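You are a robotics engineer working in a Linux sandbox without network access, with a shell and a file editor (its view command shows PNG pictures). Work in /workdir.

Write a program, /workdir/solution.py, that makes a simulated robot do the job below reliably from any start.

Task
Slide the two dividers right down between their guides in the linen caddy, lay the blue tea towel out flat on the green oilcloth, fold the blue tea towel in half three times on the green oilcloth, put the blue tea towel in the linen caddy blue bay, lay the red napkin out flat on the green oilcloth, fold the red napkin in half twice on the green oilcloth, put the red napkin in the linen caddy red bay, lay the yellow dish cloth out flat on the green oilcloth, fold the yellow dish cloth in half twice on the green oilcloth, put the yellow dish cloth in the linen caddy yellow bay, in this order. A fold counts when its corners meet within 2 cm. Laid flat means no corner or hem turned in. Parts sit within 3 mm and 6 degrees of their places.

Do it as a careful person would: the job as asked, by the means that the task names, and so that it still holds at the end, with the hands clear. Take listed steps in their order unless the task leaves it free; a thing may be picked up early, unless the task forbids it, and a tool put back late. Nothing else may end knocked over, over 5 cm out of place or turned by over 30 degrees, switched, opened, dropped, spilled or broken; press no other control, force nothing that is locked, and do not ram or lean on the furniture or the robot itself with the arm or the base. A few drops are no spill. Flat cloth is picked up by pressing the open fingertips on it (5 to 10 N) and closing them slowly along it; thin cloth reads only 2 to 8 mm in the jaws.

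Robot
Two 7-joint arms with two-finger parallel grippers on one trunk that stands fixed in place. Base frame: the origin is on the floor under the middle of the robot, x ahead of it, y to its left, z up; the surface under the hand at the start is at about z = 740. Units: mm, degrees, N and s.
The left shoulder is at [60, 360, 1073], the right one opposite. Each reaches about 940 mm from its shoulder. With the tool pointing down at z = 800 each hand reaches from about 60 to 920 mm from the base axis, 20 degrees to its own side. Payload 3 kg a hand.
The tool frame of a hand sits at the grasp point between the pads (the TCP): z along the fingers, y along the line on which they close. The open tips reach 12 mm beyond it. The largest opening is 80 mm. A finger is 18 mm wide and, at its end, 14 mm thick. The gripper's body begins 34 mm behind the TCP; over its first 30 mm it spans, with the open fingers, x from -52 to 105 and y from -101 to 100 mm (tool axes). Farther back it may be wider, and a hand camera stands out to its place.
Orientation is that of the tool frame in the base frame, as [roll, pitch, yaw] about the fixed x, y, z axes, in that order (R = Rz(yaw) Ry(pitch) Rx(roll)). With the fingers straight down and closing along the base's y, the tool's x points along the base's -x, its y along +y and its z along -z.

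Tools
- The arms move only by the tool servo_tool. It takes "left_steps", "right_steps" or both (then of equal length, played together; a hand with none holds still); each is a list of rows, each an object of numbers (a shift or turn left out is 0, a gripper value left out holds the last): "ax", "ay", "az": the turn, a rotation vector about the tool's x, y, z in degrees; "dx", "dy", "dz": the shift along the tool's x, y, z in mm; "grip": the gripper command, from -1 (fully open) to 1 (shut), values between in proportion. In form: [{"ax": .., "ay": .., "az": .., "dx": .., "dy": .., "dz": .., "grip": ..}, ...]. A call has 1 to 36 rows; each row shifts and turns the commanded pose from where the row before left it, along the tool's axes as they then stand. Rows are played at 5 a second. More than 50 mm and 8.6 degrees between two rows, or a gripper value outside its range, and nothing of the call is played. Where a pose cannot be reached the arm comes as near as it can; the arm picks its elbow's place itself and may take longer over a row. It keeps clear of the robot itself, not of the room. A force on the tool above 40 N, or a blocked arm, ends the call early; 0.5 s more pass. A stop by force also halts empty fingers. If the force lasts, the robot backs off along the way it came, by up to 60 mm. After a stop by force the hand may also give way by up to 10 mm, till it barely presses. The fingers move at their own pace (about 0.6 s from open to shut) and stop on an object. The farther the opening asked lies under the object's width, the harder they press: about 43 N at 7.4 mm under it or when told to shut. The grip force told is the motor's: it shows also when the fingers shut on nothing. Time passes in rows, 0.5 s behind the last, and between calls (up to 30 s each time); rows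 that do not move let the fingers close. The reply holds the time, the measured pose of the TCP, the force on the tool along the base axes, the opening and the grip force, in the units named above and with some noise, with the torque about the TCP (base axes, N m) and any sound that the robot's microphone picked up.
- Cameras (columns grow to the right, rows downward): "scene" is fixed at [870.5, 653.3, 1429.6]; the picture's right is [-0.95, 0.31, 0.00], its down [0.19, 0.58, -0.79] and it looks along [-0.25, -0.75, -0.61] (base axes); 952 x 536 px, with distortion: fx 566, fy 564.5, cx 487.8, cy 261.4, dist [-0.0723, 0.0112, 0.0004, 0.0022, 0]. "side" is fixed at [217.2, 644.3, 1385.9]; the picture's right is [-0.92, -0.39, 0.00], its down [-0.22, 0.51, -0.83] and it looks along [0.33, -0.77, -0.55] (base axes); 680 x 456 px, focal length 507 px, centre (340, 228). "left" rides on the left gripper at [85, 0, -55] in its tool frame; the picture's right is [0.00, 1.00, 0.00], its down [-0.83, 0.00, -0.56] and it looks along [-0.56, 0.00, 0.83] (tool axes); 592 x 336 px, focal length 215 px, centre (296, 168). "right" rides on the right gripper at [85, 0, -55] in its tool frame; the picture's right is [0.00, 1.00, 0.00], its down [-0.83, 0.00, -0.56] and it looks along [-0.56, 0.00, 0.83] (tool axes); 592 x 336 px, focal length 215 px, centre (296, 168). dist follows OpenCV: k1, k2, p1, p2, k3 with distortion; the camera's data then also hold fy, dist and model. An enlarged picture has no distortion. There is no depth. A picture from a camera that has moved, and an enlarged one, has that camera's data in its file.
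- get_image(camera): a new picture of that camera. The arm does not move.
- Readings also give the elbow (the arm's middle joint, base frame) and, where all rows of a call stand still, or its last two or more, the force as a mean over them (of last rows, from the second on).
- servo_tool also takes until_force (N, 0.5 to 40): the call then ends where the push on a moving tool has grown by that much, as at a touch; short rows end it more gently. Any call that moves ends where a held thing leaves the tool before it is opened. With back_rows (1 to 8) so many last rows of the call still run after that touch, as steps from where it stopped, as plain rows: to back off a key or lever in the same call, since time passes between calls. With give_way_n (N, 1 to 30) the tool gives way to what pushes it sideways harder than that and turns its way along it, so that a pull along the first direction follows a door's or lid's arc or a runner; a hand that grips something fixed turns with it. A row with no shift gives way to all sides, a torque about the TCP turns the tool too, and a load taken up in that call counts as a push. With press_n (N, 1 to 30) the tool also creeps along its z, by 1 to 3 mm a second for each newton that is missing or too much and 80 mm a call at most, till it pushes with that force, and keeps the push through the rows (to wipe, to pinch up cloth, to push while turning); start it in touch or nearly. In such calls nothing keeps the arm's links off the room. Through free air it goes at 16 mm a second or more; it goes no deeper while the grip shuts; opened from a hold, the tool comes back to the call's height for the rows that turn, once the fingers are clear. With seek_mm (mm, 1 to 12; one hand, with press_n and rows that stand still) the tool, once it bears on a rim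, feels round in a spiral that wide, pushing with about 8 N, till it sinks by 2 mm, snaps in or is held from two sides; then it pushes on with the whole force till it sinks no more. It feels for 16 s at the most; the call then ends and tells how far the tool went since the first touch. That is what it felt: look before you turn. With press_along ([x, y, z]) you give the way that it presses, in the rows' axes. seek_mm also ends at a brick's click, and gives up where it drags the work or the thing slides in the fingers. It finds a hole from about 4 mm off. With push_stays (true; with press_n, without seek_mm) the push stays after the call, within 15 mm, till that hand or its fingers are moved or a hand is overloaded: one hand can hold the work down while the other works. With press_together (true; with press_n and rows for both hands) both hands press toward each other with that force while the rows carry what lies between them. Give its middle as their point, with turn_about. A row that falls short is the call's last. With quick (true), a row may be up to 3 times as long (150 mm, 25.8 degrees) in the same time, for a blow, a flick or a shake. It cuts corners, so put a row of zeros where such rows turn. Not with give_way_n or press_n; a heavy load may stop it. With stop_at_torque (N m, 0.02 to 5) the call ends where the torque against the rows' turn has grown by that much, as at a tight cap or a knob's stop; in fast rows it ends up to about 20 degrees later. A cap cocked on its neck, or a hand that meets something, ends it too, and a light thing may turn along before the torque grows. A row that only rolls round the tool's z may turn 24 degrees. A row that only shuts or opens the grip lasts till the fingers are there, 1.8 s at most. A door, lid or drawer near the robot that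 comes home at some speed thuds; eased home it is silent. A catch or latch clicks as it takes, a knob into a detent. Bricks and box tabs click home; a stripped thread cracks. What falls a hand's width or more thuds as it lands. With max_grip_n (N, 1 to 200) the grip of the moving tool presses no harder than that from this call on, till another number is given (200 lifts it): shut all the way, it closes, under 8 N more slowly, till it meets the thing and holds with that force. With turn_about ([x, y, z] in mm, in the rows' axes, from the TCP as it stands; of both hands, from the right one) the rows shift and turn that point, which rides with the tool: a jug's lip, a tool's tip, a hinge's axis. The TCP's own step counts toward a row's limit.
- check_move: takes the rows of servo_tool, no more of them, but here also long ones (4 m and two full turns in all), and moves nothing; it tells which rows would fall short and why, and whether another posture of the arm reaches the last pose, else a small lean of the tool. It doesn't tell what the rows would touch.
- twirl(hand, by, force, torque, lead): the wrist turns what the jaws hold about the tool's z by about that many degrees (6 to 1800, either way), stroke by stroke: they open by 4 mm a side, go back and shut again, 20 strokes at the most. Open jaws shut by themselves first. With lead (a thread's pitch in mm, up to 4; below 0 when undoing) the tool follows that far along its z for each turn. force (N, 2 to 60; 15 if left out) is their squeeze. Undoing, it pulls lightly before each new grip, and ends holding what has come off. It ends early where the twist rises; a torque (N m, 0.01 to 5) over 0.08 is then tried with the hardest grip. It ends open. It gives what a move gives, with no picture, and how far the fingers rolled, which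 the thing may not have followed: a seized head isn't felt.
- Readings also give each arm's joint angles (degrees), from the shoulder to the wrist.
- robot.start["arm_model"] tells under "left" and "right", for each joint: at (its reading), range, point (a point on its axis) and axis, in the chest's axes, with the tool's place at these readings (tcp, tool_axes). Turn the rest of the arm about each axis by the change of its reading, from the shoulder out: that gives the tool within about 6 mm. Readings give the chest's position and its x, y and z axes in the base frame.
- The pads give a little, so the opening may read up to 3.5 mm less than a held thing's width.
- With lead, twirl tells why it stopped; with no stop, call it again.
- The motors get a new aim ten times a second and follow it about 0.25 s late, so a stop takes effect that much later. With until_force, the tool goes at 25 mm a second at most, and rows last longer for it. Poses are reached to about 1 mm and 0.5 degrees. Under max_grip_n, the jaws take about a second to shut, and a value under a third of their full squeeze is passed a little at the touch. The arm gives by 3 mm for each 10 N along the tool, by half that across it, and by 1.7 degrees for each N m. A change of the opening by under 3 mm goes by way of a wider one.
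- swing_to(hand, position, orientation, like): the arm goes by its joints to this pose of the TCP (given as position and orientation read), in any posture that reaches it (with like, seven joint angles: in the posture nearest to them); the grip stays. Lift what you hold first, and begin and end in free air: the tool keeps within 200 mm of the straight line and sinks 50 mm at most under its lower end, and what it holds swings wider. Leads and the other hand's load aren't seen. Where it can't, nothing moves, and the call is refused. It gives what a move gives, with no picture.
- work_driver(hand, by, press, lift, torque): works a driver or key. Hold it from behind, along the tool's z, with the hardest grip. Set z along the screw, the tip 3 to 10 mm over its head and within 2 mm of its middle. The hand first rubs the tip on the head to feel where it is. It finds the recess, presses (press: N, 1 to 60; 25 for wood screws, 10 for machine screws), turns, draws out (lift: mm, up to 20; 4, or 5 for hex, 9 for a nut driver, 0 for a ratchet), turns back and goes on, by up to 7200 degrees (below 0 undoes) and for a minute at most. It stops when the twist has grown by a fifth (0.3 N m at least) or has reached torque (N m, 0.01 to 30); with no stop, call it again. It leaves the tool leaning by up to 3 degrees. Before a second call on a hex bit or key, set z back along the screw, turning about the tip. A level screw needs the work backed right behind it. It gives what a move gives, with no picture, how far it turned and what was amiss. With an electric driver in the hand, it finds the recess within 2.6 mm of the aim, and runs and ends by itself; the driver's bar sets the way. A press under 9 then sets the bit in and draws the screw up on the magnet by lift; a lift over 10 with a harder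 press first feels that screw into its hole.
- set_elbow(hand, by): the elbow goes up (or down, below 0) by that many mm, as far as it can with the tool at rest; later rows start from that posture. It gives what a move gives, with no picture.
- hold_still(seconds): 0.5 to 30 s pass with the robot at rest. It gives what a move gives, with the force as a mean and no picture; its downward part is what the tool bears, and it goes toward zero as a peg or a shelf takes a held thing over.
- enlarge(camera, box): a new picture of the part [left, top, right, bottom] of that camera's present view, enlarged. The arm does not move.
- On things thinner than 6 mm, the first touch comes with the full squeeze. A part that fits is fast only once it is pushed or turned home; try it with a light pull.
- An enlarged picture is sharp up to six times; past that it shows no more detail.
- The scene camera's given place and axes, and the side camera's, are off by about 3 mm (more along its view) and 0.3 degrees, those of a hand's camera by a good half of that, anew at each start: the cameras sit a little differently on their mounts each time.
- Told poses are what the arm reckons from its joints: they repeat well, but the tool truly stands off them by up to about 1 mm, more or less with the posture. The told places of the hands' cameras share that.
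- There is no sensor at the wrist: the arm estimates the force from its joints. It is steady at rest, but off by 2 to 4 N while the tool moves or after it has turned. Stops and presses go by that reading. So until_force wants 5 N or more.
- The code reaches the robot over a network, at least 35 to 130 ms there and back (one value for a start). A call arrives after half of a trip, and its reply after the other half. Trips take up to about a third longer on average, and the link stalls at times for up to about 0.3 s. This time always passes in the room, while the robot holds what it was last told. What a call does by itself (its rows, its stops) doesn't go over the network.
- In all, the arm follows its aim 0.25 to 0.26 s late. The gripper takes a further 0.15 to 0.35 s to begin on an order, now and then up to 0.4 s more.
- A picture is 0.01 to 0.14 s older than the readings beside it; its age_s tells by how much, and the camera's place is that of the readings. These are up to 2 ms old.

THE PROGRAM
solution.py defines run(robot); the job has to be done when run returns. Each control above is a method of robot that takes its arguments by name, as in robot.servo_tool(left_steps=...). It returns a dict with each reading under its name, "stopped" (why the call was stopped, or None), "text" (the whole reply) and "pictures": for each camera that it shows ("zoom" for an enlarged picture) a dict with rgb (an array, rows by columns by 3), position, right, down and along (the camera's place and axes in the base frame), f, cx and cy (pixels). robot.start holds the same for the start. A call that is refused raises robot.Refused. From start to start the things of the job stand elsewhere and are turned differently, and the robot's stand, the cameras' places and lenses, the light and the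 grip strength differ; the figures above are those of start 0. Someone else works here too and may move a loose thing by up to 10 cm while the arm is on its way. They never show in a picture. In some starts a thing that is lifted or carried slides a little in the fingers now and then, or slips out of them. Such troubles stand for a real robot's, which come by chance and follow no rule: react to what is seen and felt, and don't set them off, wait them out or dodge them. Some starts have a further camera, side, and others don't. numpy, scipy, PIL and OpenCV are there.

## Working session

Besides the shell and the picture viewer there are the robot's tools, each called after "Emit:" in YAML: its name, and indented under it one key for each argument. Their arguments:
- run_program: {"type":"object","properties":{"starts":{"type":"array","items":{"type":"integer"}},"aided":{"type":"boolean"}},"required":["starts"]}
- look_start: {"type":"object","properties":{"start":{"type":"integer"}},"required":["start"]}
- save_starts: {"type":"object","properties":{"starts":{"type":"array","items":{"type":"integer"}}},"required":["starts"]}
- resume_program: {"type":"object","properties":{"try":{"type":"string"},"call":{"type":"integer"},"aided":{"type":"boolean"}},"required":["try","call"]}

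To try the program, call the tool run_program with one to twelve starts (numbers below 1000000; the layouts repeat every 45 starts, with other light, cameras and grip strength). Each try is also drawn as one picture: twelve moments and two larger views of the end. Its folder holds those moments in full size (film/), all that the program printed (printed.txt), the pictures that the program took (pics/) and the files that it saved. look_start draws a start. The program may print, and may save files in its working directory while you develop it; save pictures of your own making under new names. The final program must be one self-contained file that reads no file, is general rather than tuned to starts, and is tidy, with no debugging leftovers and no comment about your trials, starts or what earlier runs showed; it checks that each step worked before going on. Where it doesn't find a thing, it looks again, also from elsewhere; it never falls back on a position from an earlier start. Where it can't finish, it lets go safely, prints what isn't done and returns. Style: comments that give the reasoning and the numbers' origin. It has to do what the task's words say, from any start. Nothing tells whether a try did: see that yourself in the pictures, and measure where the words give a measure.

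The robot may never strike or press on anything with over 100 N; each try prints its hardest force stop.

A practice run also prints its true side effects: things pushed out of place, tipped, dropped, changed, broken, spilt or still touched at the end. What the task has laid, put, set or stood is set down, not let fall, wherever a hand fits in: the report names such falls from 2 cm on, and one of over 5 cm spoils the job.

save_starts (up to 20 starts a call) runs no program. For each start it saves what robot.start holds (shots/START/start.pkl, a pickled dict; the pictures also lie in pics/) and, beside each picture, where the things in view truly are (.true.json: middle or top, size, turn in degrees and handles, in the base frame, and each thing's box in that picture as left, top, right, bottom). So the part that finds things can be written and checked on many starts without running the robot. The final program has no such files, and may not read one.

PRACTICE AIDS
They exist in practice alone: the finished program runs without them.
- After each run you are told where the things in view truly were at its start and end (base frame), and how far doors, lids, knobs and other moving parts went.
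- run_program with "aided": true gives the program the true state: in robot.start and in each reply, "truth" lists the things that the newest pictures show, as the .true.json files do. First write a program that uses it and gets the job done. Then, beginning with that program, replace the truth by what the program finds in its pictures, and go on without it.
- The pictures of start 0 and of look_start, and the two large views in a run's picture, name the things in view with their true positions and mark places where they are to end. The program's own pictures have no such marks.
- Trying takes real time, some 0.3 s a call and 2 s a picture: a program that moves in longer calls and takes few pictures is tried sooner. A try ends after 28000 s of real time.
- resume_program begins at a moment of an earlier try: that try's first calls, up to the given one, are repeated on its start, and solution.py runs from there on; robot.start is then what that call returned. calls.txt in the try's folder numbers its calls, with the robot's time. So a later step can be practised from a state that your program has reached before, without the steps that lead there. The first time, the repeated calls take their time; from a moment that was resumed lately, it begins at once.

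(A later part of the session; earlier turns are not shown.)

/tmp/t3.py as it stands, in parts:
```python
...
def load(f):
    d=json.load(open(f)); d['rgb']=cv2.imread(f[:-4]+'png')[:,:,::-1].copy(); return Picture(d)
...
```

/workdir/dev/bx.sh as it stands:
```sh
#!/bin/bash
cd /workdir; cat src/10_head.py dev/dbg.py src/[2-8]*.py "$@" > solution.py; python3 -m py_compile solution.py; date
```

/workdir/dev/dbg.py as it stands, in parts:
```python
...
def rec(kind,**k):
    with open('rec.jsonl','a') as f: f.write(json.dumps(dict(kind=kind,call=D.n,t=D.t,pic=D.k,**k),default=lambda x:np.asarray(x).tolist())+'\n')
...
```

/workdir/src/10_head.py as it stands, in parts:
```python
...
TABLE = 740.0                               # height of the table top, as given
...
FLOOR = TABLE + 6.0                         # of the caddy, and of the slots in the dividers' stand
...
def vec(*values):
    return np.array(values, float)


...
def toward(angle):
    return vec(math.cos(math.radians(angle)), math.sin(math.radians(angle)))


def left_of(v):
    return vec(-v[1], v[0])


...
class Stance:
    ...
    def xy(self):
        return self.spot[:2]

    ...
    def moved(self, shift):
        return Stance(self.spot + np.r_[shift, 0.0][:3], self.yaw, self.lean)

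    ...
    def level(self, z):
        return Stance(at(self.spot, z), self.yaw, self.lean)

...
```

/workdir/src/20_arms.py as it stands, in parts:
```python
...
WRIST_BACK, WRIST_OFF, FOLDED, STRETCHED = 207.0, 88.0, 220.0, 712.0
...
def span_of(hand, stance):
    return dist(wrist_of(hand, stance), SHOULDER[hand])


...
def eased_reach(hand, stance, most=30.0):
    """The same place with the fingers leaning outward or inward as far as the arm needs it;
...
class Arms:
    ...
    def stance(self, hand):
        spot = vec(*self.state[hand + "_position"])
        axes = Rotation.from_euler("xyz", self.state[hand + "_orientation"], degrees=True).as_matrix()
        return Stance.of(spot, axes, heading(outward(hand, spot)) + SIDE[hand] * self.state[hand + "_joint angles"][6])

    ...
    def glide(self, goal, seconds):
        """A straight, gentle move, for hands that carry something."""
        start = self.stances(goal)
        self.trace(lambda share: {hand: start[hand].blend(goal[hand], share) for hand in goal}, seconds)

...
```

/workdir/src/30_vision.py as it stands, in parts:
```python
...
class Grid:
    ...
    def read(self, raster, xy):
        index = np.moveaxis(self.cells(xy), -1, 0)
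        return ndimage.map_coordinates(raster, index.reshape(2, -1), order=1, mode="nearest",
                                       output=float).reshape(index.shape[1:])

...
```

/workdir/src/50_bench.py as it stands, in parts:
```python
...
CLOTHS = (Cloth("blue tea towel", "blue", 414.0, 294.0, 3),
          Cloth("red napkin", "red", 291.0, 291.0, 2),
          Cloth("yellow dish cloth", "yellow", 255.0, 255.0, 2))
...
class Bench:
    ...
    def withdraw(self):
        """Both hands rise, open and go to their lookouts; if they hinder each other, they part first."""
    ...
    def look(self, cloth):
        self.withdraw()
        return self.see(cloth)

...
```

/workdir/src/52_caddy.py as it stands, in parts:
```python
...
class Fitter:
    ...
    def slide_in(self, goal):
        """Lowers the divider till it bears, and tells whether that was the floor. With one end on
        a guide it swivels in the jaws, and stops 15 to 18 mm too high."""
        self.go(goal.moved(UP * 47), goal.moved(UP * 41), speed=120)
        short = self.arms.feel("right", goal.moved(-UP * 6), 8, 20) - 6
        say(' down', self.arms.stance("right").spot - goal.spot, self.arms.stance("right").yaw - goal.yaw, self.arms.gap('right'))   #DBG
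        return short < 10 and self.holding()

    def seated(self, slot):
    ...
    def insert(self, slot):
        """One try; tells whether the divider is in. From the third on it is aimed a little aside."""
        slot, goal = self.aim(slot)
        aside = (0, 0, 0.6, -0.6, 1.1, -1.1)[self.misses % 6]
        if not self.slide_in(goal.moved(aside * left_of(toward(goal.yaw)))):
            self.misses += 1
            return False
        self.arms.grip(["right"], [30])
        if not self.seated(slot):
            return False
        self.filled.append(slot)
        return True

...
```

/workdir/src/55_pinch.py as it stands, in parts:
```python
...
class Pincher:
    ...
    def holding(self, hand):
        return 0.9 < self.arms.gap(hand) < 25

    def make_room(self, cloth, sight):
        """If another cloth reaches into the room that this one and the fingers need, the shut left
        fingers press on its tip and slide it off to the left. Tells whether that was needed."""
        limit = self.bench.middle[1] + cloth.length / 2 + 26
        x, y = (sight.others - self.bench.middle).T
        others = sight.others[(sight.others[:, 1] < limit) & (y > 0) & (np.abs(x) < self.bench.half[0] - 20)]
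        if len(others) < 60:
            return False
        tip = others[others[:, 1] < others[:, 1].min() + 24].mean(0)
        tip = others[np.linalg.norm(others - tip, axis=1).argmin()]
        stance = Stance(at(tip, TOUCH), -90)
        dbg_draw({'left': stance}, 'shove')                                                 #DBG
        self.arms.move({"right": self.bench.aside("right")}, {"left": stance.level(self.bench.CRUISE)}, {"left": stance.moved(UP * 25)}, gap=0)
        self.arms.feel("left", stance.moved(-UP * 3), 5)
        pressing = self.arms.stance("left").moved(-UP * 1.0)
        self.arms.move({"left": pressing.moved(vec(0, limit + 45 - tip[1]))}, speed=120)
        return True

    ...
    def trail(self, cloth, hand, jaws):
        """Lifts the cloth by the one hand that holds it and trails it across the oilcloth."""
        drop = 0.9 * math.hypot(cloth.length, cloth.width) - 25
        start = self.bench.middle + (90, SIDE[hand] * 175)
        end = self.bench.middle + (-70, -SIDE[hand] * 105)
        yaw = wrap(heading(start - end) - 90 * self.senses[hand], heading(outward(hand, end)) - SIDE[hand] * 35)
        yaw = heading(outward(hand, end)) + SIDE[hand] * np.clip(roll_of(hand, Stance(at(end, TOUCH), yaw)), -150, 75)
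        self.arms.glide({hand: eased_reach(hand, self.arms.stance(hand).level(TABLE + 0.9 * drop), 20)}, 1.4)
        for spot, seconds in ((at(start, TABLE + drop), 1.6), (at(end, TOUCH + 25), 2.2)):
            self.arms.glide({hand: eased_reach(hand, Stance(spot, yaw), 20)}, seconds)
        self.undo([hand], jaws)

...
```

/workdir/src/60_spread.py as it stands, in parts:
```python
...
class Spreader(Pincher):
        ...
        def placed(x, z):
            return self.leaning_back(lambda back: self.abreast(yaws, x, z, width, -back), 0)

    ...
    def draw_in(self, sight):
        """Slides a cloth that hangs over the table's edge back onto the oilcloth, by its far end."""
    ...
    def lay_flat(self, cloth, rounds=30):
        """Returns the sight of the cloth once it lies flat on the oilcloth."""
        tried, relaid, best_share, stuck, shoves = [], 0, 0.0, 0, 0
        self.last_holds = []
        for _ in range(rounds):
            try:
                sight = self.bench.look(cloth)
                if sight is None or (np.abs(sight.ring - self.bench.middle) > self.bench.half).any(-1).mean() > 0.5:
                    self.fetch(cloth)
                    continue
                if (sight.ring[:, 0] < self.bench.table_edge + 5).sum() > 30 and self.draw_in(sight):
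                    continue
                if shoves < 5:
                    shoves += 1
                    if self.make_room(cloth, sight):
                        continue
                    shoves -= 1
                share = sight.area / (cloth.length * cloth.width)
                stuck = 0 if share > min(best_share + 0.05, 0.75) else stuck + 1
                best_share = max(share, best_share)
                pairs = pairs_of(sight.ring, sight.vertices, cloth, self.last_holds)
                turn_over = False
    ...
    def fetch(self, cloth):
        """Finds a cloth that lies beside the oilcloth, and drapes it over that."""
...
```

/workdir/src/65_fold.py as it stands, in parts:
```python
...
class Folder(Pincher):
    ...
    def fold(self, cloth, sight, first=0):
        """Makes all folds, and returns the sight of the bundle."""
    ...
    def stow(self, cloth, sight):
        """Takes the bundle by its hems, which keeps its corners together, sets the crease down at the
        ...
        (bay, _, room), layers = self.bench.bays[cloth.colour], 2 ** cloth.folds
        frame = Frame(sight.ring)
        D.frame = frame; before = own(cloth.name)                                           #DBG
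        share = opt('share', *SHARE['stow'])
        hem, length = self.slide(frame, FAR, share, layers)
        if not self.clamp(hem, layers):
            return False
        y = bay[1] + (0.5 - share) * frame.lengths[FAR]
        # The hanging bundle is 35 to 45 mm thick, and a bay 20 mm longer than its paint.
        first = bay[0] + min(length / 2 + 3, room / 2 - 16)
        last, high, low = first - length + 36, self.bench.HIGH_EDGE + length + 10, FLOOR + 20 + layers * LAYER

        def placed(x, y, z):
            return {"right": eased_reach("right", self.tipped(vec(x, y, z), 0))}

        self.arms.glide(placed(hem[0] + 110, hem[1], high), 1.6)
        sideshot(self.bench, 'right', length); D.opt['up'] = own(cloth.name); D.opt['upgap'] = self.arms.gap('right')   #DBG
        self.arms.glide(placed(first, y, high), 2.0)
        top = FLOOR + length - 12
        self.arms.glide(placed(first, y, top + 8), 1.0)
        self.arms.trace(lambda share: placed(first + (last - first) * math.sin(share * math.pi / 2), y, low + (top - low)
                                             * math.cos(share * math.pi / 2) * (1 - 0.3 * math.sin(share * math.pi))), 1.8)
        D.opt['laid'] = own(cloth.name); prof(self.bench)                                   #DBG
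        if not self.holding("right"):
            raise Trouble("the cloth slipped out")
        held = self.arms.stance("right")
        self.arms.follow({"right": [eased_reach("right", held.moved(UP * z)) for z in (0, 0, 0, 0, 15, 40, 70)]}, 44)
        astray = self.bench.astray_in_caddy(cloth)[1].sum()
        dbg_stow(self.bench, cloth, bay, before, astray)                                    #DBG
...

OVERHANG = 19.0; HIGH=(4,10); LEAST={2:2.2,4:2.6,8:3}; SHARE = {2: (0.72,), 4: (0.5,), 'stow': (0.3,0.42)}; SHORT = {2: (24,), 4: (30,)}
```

```bash
cd /workdir; cat dev/e18.py; cat /tmp/b.py; cat dev/an59.py; cat dev/an34.py; cat dev/looks.py
```

```text
def main(robot):
    b=Bench(robot); a=b.arms; sp=Spreader(b); fo=Folder(b); D.truth=robot.start.get('truth'); b.middle=vec(*O); b.half=vec(200,235); b.stand=b.middle+(300,-60); b.table_edge=b.middle[0]-215
    b.white={'left':vec(-0.22,-0.22),'right':vec(-0.27,-0.2)}
    C=b.middle+(83,-355); b.bays={'blue':Bay(C+(-178,0),vec(1,0),134),'yellow':Bay(C+(-18,0),vec(1,0),150),'red':Bay(C+(160,0),vec(1,0),170)}; D.scoop=0; D.jaws=44
    body(b,a,sp,fo)
def run(robot):
    try: main(robot)
    except Exception: say(traceback.format_exc())
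O=(571,-90)
def one(b,fo,cloth,count,way,alone=False,turn=0,insets=(11,19)):
    s=b.look(cloth); F=Frame(s.ring); D.frame=F; before=own(cloth.name)
    fo.halve(cloth,F,count,[np.argmax(np.dot(F.normals,way))],(0,0) if alone else insets,alone,turn); o=dict(D.opt); t=b.look(cloth); dbg_fold(b,cloth,t,F,2**count,o,before,s.area); return t
O=(571,-90)
def body(b,a,sp,fo):
    cloth=CLOTHS[2]; b.bays['yellow'],b.bays['blue']=b.bays['blue']._replace(length=150),b.bays['yellow']; b.stand=vec(836,-154)
    s=b.look(cloth); s=fo.fold(cloth,s,1); fo.stow(cloth,s); b.withdraw()
import json,sys,glob,numpy as np,itertools
S=lambda x:str(np.round(np.array(x)).astype(int).tolist()).replace(', ',',')
def E(c): 
    c=np.array(c); return round(max(np.linalg.norm(a[:2]-b[:2]) for a,b in itertools.combinations(c,2))) if len(c) else -1
for kind in ('fold','stow'):
  for run in sys.argv[1:]:
    for d in sorted(glob.glob(f'runs/{run}_start*'),key=lambda d:int(d.split('start')[1])):
        try: L=open(d+'/rec.jsonl').readlines()
        except OSError: continue
        for l in L:
            r=json.loads(l); o=r.get('opt',{}); s=d.split('start')[1]
            if r['kind']!=kind or not len(r['after']): continue
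            c=np.array(r['after']); b=np.array(r['before'])
            if kind=='fold' and r['layers']>1:
                k=np.argsort(b[:,1]+b[:,2]*3) if r['layers']==2 else np.argsort(b[:,2]); c=c[k]
                print(s,r['pic'],r['name'][0],'M',r['layers'],'sh',o.get('short'),'g',o.get('gaps'),[E(o[k]) for k in ('laid','preswept','ironed') if k in o],E(c),'top',[round(x-740) for x in (o.get('pretop',740),o.get('irontop',740),r['top'])],'l1',S(r['l1'][::2]),S(c[1:]-[c[0,0],c[0,1],740]))
            if kind=='stow':
                print(s,r['pic'],r['name'][0],'S','bite',o.get('bite'),'g',o.get('gaps'),o.get('upgap'),E(b),[E(o[k]) for k in ('shut','up','laid','preiron','ironed') if k in o],E(c),'top',[round(x-746) for x in (o.get('pretop',746),o.get('irontop',746),r['truth']['top_z'])],'astray',r.get('astray'))
import json,sys,glob,re,numpy as np
for d in sorted(glob.glob(f'runs/{sys.argv[1]}_start*'),key=lambda d:int(d.split('start')[1])):
    out={}; flat=set(); t0={}
    try: L=open(d+'/rec.jsonl').readlines()
    except OSError: continue
    for l in L:
        r=json.loads(l); n=r.get('name'); o=r.get('opt',{})
        if n: t0.setdefault(n,r['t'])
        if r['kind']=='look' and n not in flat:
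            a=o.get('act','').rstrip('0123456789.'); a={'shove':'H','rot':'o','in':'i','wipe':'w','crimp':'c','brush':'b','drape':'d'}.get(a,a[:1])+('+' if o.get('way',0)>0 else '-' if o.get('way',0)<0 else '')+('!' if 'trouble' in o else '')
            out.setdefault(n,[]).append(f"{a}{r['share']*100:.0f}")
        if r['kind']=='flat': out[n].append(f"FLAT{r['t']-t0[n]:.0f}s"); flat.add(n)
        if r['kind']=='fold': out[n].append(f"|M{r['layers']}:{r['errs'][1] if r['layers']==1 else r['errs'][-1]}")
        if r['kind']=='stow': out[n].append(f"|S:{r['errs'][-1] if r['errs'] else '?'}")
        if r['kind']=='redo': out[n].append('|R '+r['why'].replace('the ','')[-22:]+'|'); flat.discard(n)
        if r['kind']=='giveup': out.setdefault(n,[]).append('|X '+r['why'].replace('the ','')[-16:])
    for n,v in out.items(): print(d.split('start')[1],n[0],' '.join(v))
#!/usr/bin/env python3
"""looks.py run width tag starts... : one row per start"""
import sys,glob,cv2,numpy as np
run,w,tag=sys.argv[1],int(sys.argv[2]),sys.argv[3]; rows=[]; cols=int(2000//w)
for s in sys.argv[4:]:
    s,_,rng=s.partition(':'); fs=sorted(glob.glob(f'runs/{run}_start{s}/v*_{tag}.jpg'))
    if rng: a,b=map(int,rng.split('-')); fs=[f for f in fs if a<=int(f.split('/v')[-1][:3])<=b]
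    ims=[]
    for f in fs:
        im=cv2.imread(f); im=cv2.resize(im,(w,int(im.shape[0]*w/im.shape[1])),interpolation=cv2.INTER_AREA); cv2.putText(im,s+':'+f.split('/v')[-1][:3].lstrip('0'),(2,12),0,0.4,(0,255,255)); ims.append(im)
    for i in range(0,len(ims),cols):
        r=ims[i:i+cols]; H=max(x.shape[0] for x in r); rows.append(np.hstack([np.pad(x,((0,H-x.shape[0]),(0,0),(0,0))) for x in r]))
W=max(r.shape[1] for r in rows); cv2.imwrite('view/a.png',np.vstack([np.pad(r,((0,0),(0,W-r.shape[1]),(0,0))) for r in rows]))
```

```bash
cd /workdir; python3 - <<'E'
import json,numpy as np
np.set_printoptions(precision=0,suppress=True,linewidth=200)
for l in open('runs/064_start2/rec.jsonl'):
    r=json.loads(l)
    if r['kind'] in('fold','stow'):
        print(r['kind'])
        for k in ('before',): print(k,np.round(r[k]).tolist())
        for k,v in r['opt'].items():
            print(' ',k,np.round(v,1).tolist() if not isinstance(v,str) else v)
        print('after',np.round(r['after']).tolist()); print(r.get('truth'))
E
cat runs/064_start2/log.txt | tail -20; ls runs | tail -30
```

```text
fold
before [[493.0, -232.0, 746.0], [494.0, -233.0, 741.0], [493.0, 23.0, 741.0], [492.0, 15.0, 747.0]]
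  share 0.7
  act slide
  slid [[595.0, -115.0, 746.0], [596.0, -115.0, 741.0], [342.0, -116.0, 735.0], [349.0, -117.0, 747.0]]
  edge 356.0
  hold [337.0, -78.4]
  reach 256.6
  low -13
  high 4
  gaps [2.9]
  shut [[590.0, -118.0, 747.0], [590.0, -117.0, 741.0], [348.0, -114.0, 764.0], [359.0, -115.0, 769.0]]
  short 24
  laid [[585.0, -120.0, 746.0], [586.0, -119.0, 741.0], [564.0, -115.0, 774.0], [583.0, -112.0, 773.0]]
  turned [[586.0, -119.0, 744.0], [586.0, -119.0, 741.0], [597.0, -115.0, 754.0], [603.0, -117.0, 741.0]]
after [[586.0, -119.0, 744.0], [586.0, -119.0, 741.0], [597.0, -115.0, 754.0], [603.0, -117.0, 741.0]]
None
stow
before [[586.0, -119.0, 744.0], [586.0, -119.0, 741.0], [597.0, -115.0, 754.0], [603.0, -117.0, 741.0]]
  share 0.3
  act slide
  slid [[358.0, 18.0, 745.0], [357.0, 18.0, 741.0], [347.0, 15.0, 751.0], [342.0, 15.0, 736.0]]
  edge 356.0
  hold [337.0, -22.1]
  reach 130.4
  low -13
  high 4
  gaps [3.8]
  shut [[358.0, 17.0, 757.0], [352.0, 15.0, 750.0], [365.0, 12.0, 774.0], [347.0, 13.0, 769.0]]
  up [[446.0, 16.0, 941.0], [433.0, 10.0, 939.0], [462.0, 6.0, 955.0], [440.0, 11.0, 957.0]]
  upgap 3.8
  laid [[440.0, -381.0, 778.0], [430.0, -384.0, 774.0], [455.0, -388.0, 790.0], [434.0, -385.0, 792.0]]
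after [[409.0, -381.0, 754.0], [409.0, -380.0, 747.0], [414.0, -385.0, 777.0], [404.0, -387.0, 771.0]]
{'name': 'yellow dish cloth', 'centre': [467.0, -437.0, 751.0], 'corners': [[409.0, -381.0, 754.0], [413.0, -509.0, 763.0], [537.0, -498.0, 757.0], [524.0, -372.0, 763.0]], 'top_z': 777.0, 'own_corners': [[409.0, -381.0, 754.0], [409.0, -380.0, 747.0], [414.0, -385.0, 777.0], [404.0, -387.0, 771.0]], 'lies_open': 0.26}
[15 t=163 r=58] look 5 0.26 own [[586,-119,744],[586,-119,741],[597,-115,754],[603,-117,741]] open 0.27 top 763.0
[17 t=163 r=59] fold 2 [0, 6, 12, 12, 17, 17] 0.51
[17 t=163 r=59] act slide  [5. 3. 4. 4.]
[19 t=168 r=65] bear ['z5.2 lack0.8 f3.2']
[34 t=196 r=135] elbow right [-10.9, -15.7, 15.7, 148.2, -24.5, 51.2, -69.5]
[35 t=196 r=137] stow [0, 6, 12, 12, 17, 17] [1, 6, 7, 8, 9, 10] 8370
[35 t=196 r=137] Traceback (most recent call last):
  File "solution.py", line 2331, in run
    try: main(robot)
         ~~~~^^^^^^^
  File "solution.py", line 2329, in main
    body(b,a,sp,fo)
    ~~~~^^^^^^^^^^^
  File "solution.py", line 2340, in body
    s=b.look(cloth); s=fo.fold(cloth,s,1); fo.stow(cloth,s); b.withdraw()
                                           ~~~~~~~^^^^^^^^^
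  File "solution.py", line 2295, in stow
    raise Trouble(f"the {cloth.name} hangs out of its bay")
<run_path>.Trouble: the yellow dish cloth hangs out of its bay

051_start29
051_start3
051_start36
051_start4
051_start8
051_start9
052_start29
053_start29
054_start29
055_start29
056_start29
057_start29
058_start103
058_start108
058_start109
058_start117
058_start119
058_start90
058_start91
058_start93
058_start94
058_start95
058_start97
058_start99
059_start2
060_start2
061_start2
062_start2
063_start2
064_start2
```

```bash
cd /workdir; python3 dev/an34.py 058
```

```text
90 b 24 H25 d36 A+67 D-58 D+68 A-62 i77 A-71 i79 A-82 20 73 78 |X not be laid flat
90 r d!28 31 d45 D+40 A!34 D-42 A+85 A-78 i100 FLAT177s |M1:4 |M2:19 |S:49
90 y P24 14 d28 d61 D+54 A-94 c94 A-72 i98 o97 c97 A+97 o100 FLAT218s |M1:4 |M2:5 |S:21
91 b 26 H26 d32 d33 D-50 A-84 A-70 i90 A-76 i90 A-77 i89 A-76 i90 A-77 i90 A-75 i91 A-78 i90 A-82 i99 c99 99 FLAT410s |R crease is out of reach| F99 99 FLAT414s |R crease is out of reach| |X be folded neatly F99
91 r 27 28 d42 H40 H18 33 33 d46 H46 H46 D+45 A-90 w78 i99 FLAT174s |M1:13 |M2:17 |S:42
91 y P22 21 d21 d36 d43 D-45 D+50 A-90 c91 w73 i98 c100 o100 w77 i101 FLAT247s |M1:15
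93 b 25 H25 d44 D+37 D+43 A!22 d24 d28 D+46 D+47 D-48 A+62 A-57 i!71 i84 A-85 i99 FLAT366s |R crease is out of reach| F99 FLAT369s |R crease is out of reach| |X be folded neatly F99
93 r 28 27 d42 H40 H12 29 29 d42 H44 H45 A-56 H59 A!34 A-71 A+91 o86 i90 w73 i91 o94 c92 i100 FLAT291s |M1:4 |M2:80 |S:16
93 y P33 27 d39 D+36 D-42 D+50 A-93 A+89 o97 w77 i100 FLAT190s
94 b 23 H23 d35 D+25 A-59 A+86 d55 A+59 D-85 c87 87 87 w80 i93 b93 w!83 i98 FLAT274s |R crease is out of reach| F98 FLAT278s |R crease is out of reach| |X be folded neatly F98
94 r 25 33 d43 H43 H41 H22 H17 24 24 d45 H45 D-50 A!34 A-51 A+76 A-77 i96 o94 i96 w79 i98 FLAT306s |M1:2 |M2:10 |S:17
94 y P33 34 d29 H27 H28 H32 d39 H39 d60 D+49 d32 d69 A+92 o97 FLAT244s
95 b 25 H25 d31 D+54 A-96 b96 FLAT108s |M1:31 |M2:32 |M4:32 |S:95
95 r P27 30 d31 D-40 A-51 A+77 A-82 i101 FLAT149s |M1:5 |M2:14 |S:18
95 y P24 23 d50 A!48 A-61 A+89 A-!71 i101 FLAT149s |M1:4 |M2:14 |S:13
97 b 26 H26 H26 H26 d44 D+55 A-65 A+92 b91 A-85 i99 FLAT193s |R crease is out of reach| F100 FLAT196s |R crease is out of reach| |X be folded neatly F100
97 r 28 34 d34 H37 H29 H14 27 27 d19 H27 H26 d48 D!32 D+38 D-29 D-42 d45 D+47 D+28 d25 d38 D+41 d31 A+94 o76 A+87 A+77 |X not be laid flat A-80
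99 b 28 d36 D-55 A+98 c99 c99 c99 b98 w83 i100 A-79 i102 c101 FLAT227s |M1:4 |M2:14 |M4:15 |S:61
99 r P28 34 d62 A+100 c100 FLAT75s |M1:31 |M2:37 |S:31
99 y P27 26 d36 d36 D-46 A+98 FLAT111s |M1:4 |M2:11 |S:62
103 b 22 d31 A-64 D+90 w75 i93 A-84 i100 b100 FLAT123s |M1:2 |M2:12 |M4:10 |S:113
103 r P7 27 32 d48 D-55 A+95 o94 o98 w79 i102 FLAT130s |M1:4 |M2:4 |S:25
103 y P30 15 d37 A+41 A!41 A!41 A-72 A+91 o92 c92 c91 i93 c92 o94 w76 i100 FLAT265s |M1:11 |M2:33 |S:40
108 b 24 H24 H24 H24 d35 D+39 D-72 A+95 c95 c97 w82 i100 c99 w82 i100 FLAT216s |M1:10 |M2:5 |M4:5 |S:76
108 r P27 34 d42 D+51 A-96 w79 i99 FLAT102s |M1:2 |M2:118 |S:17
108 y P31 29 d48 d51 D+48 A+49 A-95 c97 w76 i99 FLAT161s |M1:8 |M2:39 |S:78
109 b 24 H24 H24 d33 D+69 A-74 i98 c98 b98 A+89 A-83 i101 FLAT189s |R crease is out of reach| F101 FLAT192s |R crease is out of reach| |X be folded neatly F101
109 r 27 30 d26 H24 H14 H10 20 20 d24 H26 H17 d!15 27 27 d31 A-46 A+43 A+38 D-46 A-71 A+90 A-77 i100 FLAT356s |M1:3 |M2:101 |S:31
109 y P26 26 d36 D+47 D!36 A-45 D+87 c93 c100 c101 A-72 i101 o100 w78 i101 FLAT281s |M1:26
119 b 26 H26 H26 d28 d37 D+50 D-31 D+36 A-69 A-82 i96 b96 A+94 b94 A-81 i100 FLAT307s |R crease is out of reach| F100 FLAT311s |R crease is out of reach| |X be folded neatly F100
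119 r 7 26 30 d!7 29 32 d39 H42 H36 H21 H12 23 23 d26 H29 d25 d40 d42 A-52 A+81 A-78 i100 FLAT305s |M1:11 |M2:191 |R napkin came out uneven| b36 H36 H36 H36 D-52 A+71 A-70 i97 FLAT494s |M1:36 |M2:186 |S:110 |R n hangs out of its bay| P38 |X be folded neatly 38
```

```bash
cd /workdir; python3 - <<'E'
import re
def sub(f,a,b):
    s=open(f).read(); assert s.count(a)==1,(f,a,s.count(a)); open(f,'w').write(s.replace(a,b))
f='src/52_caddy.py'
sub(f,'''        return short < 10 and self.holding()
''','''        return short < 10
''')
sub(f,'''        if not self.slide_in(goal.moved(aside * left_of(toward(goal.yaw)))):
''','''        if not self.slide_in(goal.moved(aside * left_of(toward(goal.yaw)))) and self.holding():
''')
f='src/55_pinch.py'
sub(f,'''        self.arms.glide({hand: eased_reach(hand, self.arms.stance(hand).level(TABLE + 0.9 * drop), 20)}, 1.4)
''','''        # It goes straight up if the arm can, so as not to brush other things.
        now = self.arms.stance(hand)
        ways = [eased_reach(hand, now.moved((start - now.xy) * share).level(TABLE + 0.9 * drop), 20) for share in (0, 0.25, 0.5, 0.75, 1)]
        self.arms.glide({hand: next((up for up in ways if FOLDED + 20 < span_of(hand, up) < STRETCHED), ways[-1])}, 1.4)
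''')
sub(f,'''        tip = others[others[:, 1] < others[:, 1].min() + 24].mean(0)
        tip = others[np.linalg.norm(others - tip, axis=1).argmin()]
''','''        lowest = others[others[:, 1].argmin()]
        # Pressed on its very tip, a heap would only be rolled up there.
        tip = sight.others[np.linalg.norm(sight.others - lowest, axis=1) < 55].mean(0)
        tip = sight.others[np.linalg.norm(sight.others - tip, axis=1).argmin()]
''')
sub(f,'''limit + 45 - tip[1]))''','''limit + 30 - lowest[1]))''')
f='src/60_spread.py'
sub(f,'''                if sight is None or (np.abs(sight.ring - self.bench.middle) > self.bench.half).any(-1).mean() > 0.5:
                    self.fetch(cloth)
                    continue
                if (sight.ring[:, 0] < self.bench.table_edge + 5).sum() > 30 and self.draw_in(sight):
                    continue
                if shoves < 5:
''','''                if sight and (sight.ring[:, 0] < self.bench.table_edge + 5).sum() > 30 and self.draw_in(sight):
                    continue
                if sight is None or (np.abs(sight.grid.xy[sight.mask] - self.bench.middle) > self.bench.half + 15).any(-1).mean() > 0.3:
                    self.fetch(cloth)
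                    continue
                if shoves < 3:
''')
f='src/65_fold.py'
sub(f,'''        # The hanging bundle is 35 to 45 mm thick, and a bay 20 mm longer than its paint.
        first = bay[0] + min(length / 2 + 3, room / 2 - 16)
''','''        first = bay[0] + min(length / 2 + 12, room / 2 - 4)
''')
sub(f,'''        self.arms.glide(placed(first, y, high), 2.0)
        top = FLOOR + length - 12
        self.arms.glide(placed(first, y, top + 8), 1.0)
''','''        # The hanging bundle is 35 to 45 mm thick; it goes to the bay's end only below the rim.
        top = FLOOR + length - 12
        for x, z, seconds in ((first - 15, high, 2.0), (first - 15, top + 32, 0.6), (first, top + 8, 0.6)):
            self.arms.glide(placed(x, y, z), seconds)
''')
sub(f,"SHORT = {2: (24,), 4: (30,)}","SHORT = {2: (36,), 4: (36,)}")
sub(f,"HIGH=(4,10)","HIGH=(4,)")
E
cat > /tmp/b.py <<'E'
O=(571,-90)
def body(b,a,sp,fo):
    cloth=CLOTHS[0]; b.stand=vec(856,-154)
    s=b.look(cloth); s=fo.fold(cloth,s,0); fo.stow(cloth,s); b.withdraw()
E
dev/bx.sh dev/e18.py /tmp/b.py; grep -n -i stand runs/009_start3/printed.txt | head -3; python3 - <<'E'
import json,glob
for f in glob.glob('/workdir/shots/3/pics/*scene*.true.json')+glob.glob('/workdir/shots/3/*scene*.true.json'):
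    for t in json.load(open(f)):
        if isinstance(t,dict): print(t['name'],t.get('centre'))
E
```

```text
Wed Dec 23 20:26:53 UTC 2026
```

Emit:
resume_program:
  try: "009_start3"
  call: 32
  aided: true

```text
start 3: the program ran to its end; ended at 180 s after 90 calls; force stops 0; side effects: none; picture: runs/065_start3/film.png
truly, at the start (base frame, mm): divider middle [853.0, -146.0, 769.0], turned 83.0 degrees; divider middle [902.0, -152.0, 769.0], turned 83.0 degrees; blue tea towel middle [644.0, -101.0, 758.0], its own corners [[604.0, -214.0, 742.0], [602.0, -99.0, 741.0], [692.0, -20.0, 741.0], [787.0, -167.0, 742.0]], 27% lying open; green oilcloth top [571.0, -90.0, 740.0], turned 90.0 degrees; linen caddy blue bay top [476.0, -445.0, 746.0], turned 90.0 degrees; red napkin middle [509.0, 199.0, 759.0], its own corners [[517.0, 115.0, 741.0], [598.0, 196.0, 768.0], [541.0, 328.0, 752.0], [432.0, 155.0, 741.0]], 28% lying open; linen caddy red bay top [814.0, -445.0, 746.0], turned 90.0 degrees; yellow dish cloth middle [739.0, 265.0, 754.0], its own corners [[854.0, 272.0, 753.0], [804.0, 287.0, 741.0], [624.0, 312.0, 741.0], [703.0, 159.0, 742.0]], 37% lying open; linen caddy yellow bay top [636.0, -445.0, 746.0], turned 90.0 degrees; linen caddy middle [654.0, -445.0, 762.0], turned -90.0 degrees; green baguette pizza middle [566.0, 461.0, 761.0], turned 88.0 degrees; serving board middle [566.0, 495.0, 746.0], turned 90.0 degrees; red baguette pizza middle [566.0, 529.0, 761.0], turned 93.0 degrees; divider stand middle [877.0, -149.0, 750.0], turned 83.0 degrees
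truly, at the end (base frame, mm): divider middle [852.0, -146.0, 769.0], turned 83.0 degrees; divider middle [902.0, -152.0, 769.0], turned 83.0 degrees; blue tea towel middle [503.0, -444.0, 757.0], its own corners [[566.0, -353.0, 747.0], [526.0, -395.0, 751.0], [560.0, -375.0, 752.0], [559.0, -357.0, 757.0]], 18% lying open; green oilcloth top [571.0, -90.0, 740.0], turned 90.0 degrees; linen caddy blue bay top [476.0, -445.0, 746.0], turned 90.0 degrees; red napkin middle [510.0, 198.0, 756.0], its own corners [[553.0, 93.0, 752.0], [598.0, 196.0, 768.0], [541.0, 328.0, 753.0], [432.0, 155.0, 741.0]], 30% lying open; linen caddy red bay top [814.0, -445.0, 746.0], turned 90.0 degrees; yellow dish cloth middle [739.0, 265.0, 754.0], its own corners [[854.0, 272.0, 753.0], [804.0, 287.0, 741.0], [624.0, 312.0, 741.0], [703.0, 159.0, 742.0]], 37% lying open; linen caddy yellow bay top [636.0, -445.0, 746.0], turned 90.0 degrees; linen caddy middle [654.0, -445.0, 762.0], turned -90.0 degrees; green baguette pizza middle [566.0, 461.0, 761.0], turned 88.0 degrees; serving board middle [566.0, 495.0, 746.0], turned 90.0 degrees; red baguette pizza middle [566.0, 529.0, 761.0], turned 93.0 degrees
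```

```bash
cd /workdir; cat > dev/an61.py <<'E'
import json,sys,numpy as np
for l in open(f'runs/{sys.argv[1]}/rec.jsonl'):
    r=json.loads(l)
    if r['kind'] in('fold','stow') and (len(sys.argv)<3 or str(r['pic']) in sys.argv[2:]):
        print(r['kind'],r['name'],r.get('layers'),r['pic'])
        S=lambda v:str(np.round(v).astype(int).tolist()).replace(', ',',')
        print('  before',S(r['before']))
        for k,v in r['opt'].items():
            print(' ',k,v if isinstance(v,str) else S(v) if np.ndim(v)==2 else np.round(v,1).tolist())
        print('  after',S(r['after']))
E
python3 dev/an61.py 065_start3; cat runs/065_start3/log.txt | tail -20;  python3 dev/looks.py 065 400 '*' 3
```

```text
fold blue 1 3
  before [[718,-295,756],[727,113,743],[436,101,741],[441,-302,744]]
  act M
  gaps [2.7, 2.7]
  shut [[697,-298,756],[710,114,742],[458,109,741],[461,-305,744]]
  up [[601,-299,760],[602,113,754],[584,109,755],[584,-299,758]]
  upgap [2.7, 2.7]
  laid [[492,-314,741],[493,99,750],[495,93,750],[495,-315,746]]
  after [[491,-314,741],[492,99,750],[494,93,750],[494,-315,745]]
fold blue 2 8
  before [[491,-314,741],[492,99,750],[494,93,750],[494,-315,745]]
  share 0.7
  act slide
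  slid [[738,-141,741],[339,-62,748],[344,-63,749],[739,-139,745]]
  edge 356.0
  hold [337.0, -80.4]
  reach 412.8
  low -13
  high 4
  gaps [0.0]
  shut [[739,-141,741],[338,-62,748],[340,-61,749],[740,-138,745]]
  after [[798,-141,741],[393,-98,749],[394,-97,750],[799,-138,745]]
fold blue 2 14
  before [[798,-141,741],[393,-98,749],[394,-97,750],[799,-138,745]]
  share 0.7
  act slide
  slid [[752,-122,741],[340,-110,748],[342,-108,749],[753,-119,745]]
  edge 356.0
  hold [337.0, -78.9]
  reach 387.9
  low -13
  high 4
  gaps [2.7]
  shut [[749,-123,741],[354,-106,772],[357,-103,777],[750,-120,746]]
  short 36
  laid [[746,-125,741],[690,-108,783],[701,-104,782],[747,-122,745]]
  turned [[746,-125,741],[721,-117,747],[728,-113,744],[748,-122,746]]
  after [[746,-125,741],[721,-117,747],[728,-113,744],[748,-122,746]]
fold blue 4 20
  before [[746,-125,741],[721,-117,747],[728,-113,744],[748,-122,746]]
  share 0.5
  act slide
  slid [[552,-128,741],[525,-119,747],[533,-116,744],[553,-125,746]]
  edge 356.0
  hold [337.0, -48.6]
  reach 216.3
  low -13
  high 4
  gaps [8.6]
  shut [[549,-126,741],[513,-118,747],[525,-114,744],[550,-124,746]]
  short 36
  laid [[547,-125,741],[516,-117,747],[524,-113,744],[548,-122,746]]
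  turned [[547,-125,741],[516,-117,746],[524,-113,744],[548,-123,743]]
  after [[547,-125,741],[516,-117,746],[524,-113,744],[548,-123,743]]
stow blue None 26
  before [[547,-125,741],[516,-117,746],[524,-113,744],[548,-123,743]]
  share 0.4
  act slide
  slid [[358,35,741],[386,21,745],[379,19,744],[355,32,744]]
  edge 356.0
  hold [337.0, -32.0]
  reach 113.0
  low -13
  high 4
  gaps [9.8]
  shut [[357,32,749],[387,20,747],[379,18,746],[358,29,754]]
  up [[421,25,741],[420,12,767],[435,13,745],[418,23,742]]
  upgap 3.1
  laid [[566,-353,747],[526,-395,751],[560,-375,752],[559,-357,757]]
  after [[566,-353,747],[526,-395,751],[560,-375,752],[559,-357,757]]
[69 t=149 r=299] look 19 0.14 own [[547,-125,741],[516,-117,746],[524,-113,744],[548,-123,743]] open 0.15 top 770.0
[71 t=149 r=300] fold 4 [2, 9, 26, 26, 32, 33] 0.53
[71 t=149 r=300] act slide  [10.  4. 12.  5.]
[73 t=152 r=305] bear ['z10.0 lack2.0 f0.5']
[89 t=180 r=379] elbow right [-20.7, -17.0, 25.4, 148.5, -20.6, 50.0, -72.5]
[90 t=180 r=380] stow [2, 9, 26, 26, 32, 33] [8, 18, 23, 39, 50, 58] 1876
[90 t=180 r=380] Traceback (most recent call last):
  File "solution.py", line 2336, in run
    try: main(robot)
         ~~~~^^^^^^^
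  File "solution.py", line 2334, in main
    body(b,a,sp,fo)
    ~~~~^^^^^^^^^^^
  File "solution.py", line 2345, in body
    s=b.look(cloth); s=fo.fold(cloth,s,0); fo.stow(cloth,s); b.withdraw()
                                           ~~~~~~~^^^^^^^^^
  File "solution.py", line 2300, in stow
    raise Trouble(f"the {cloth.name} hangs out of its bay")
<run_path>.Trouble: the blue tea towel hangs out of its bay
```

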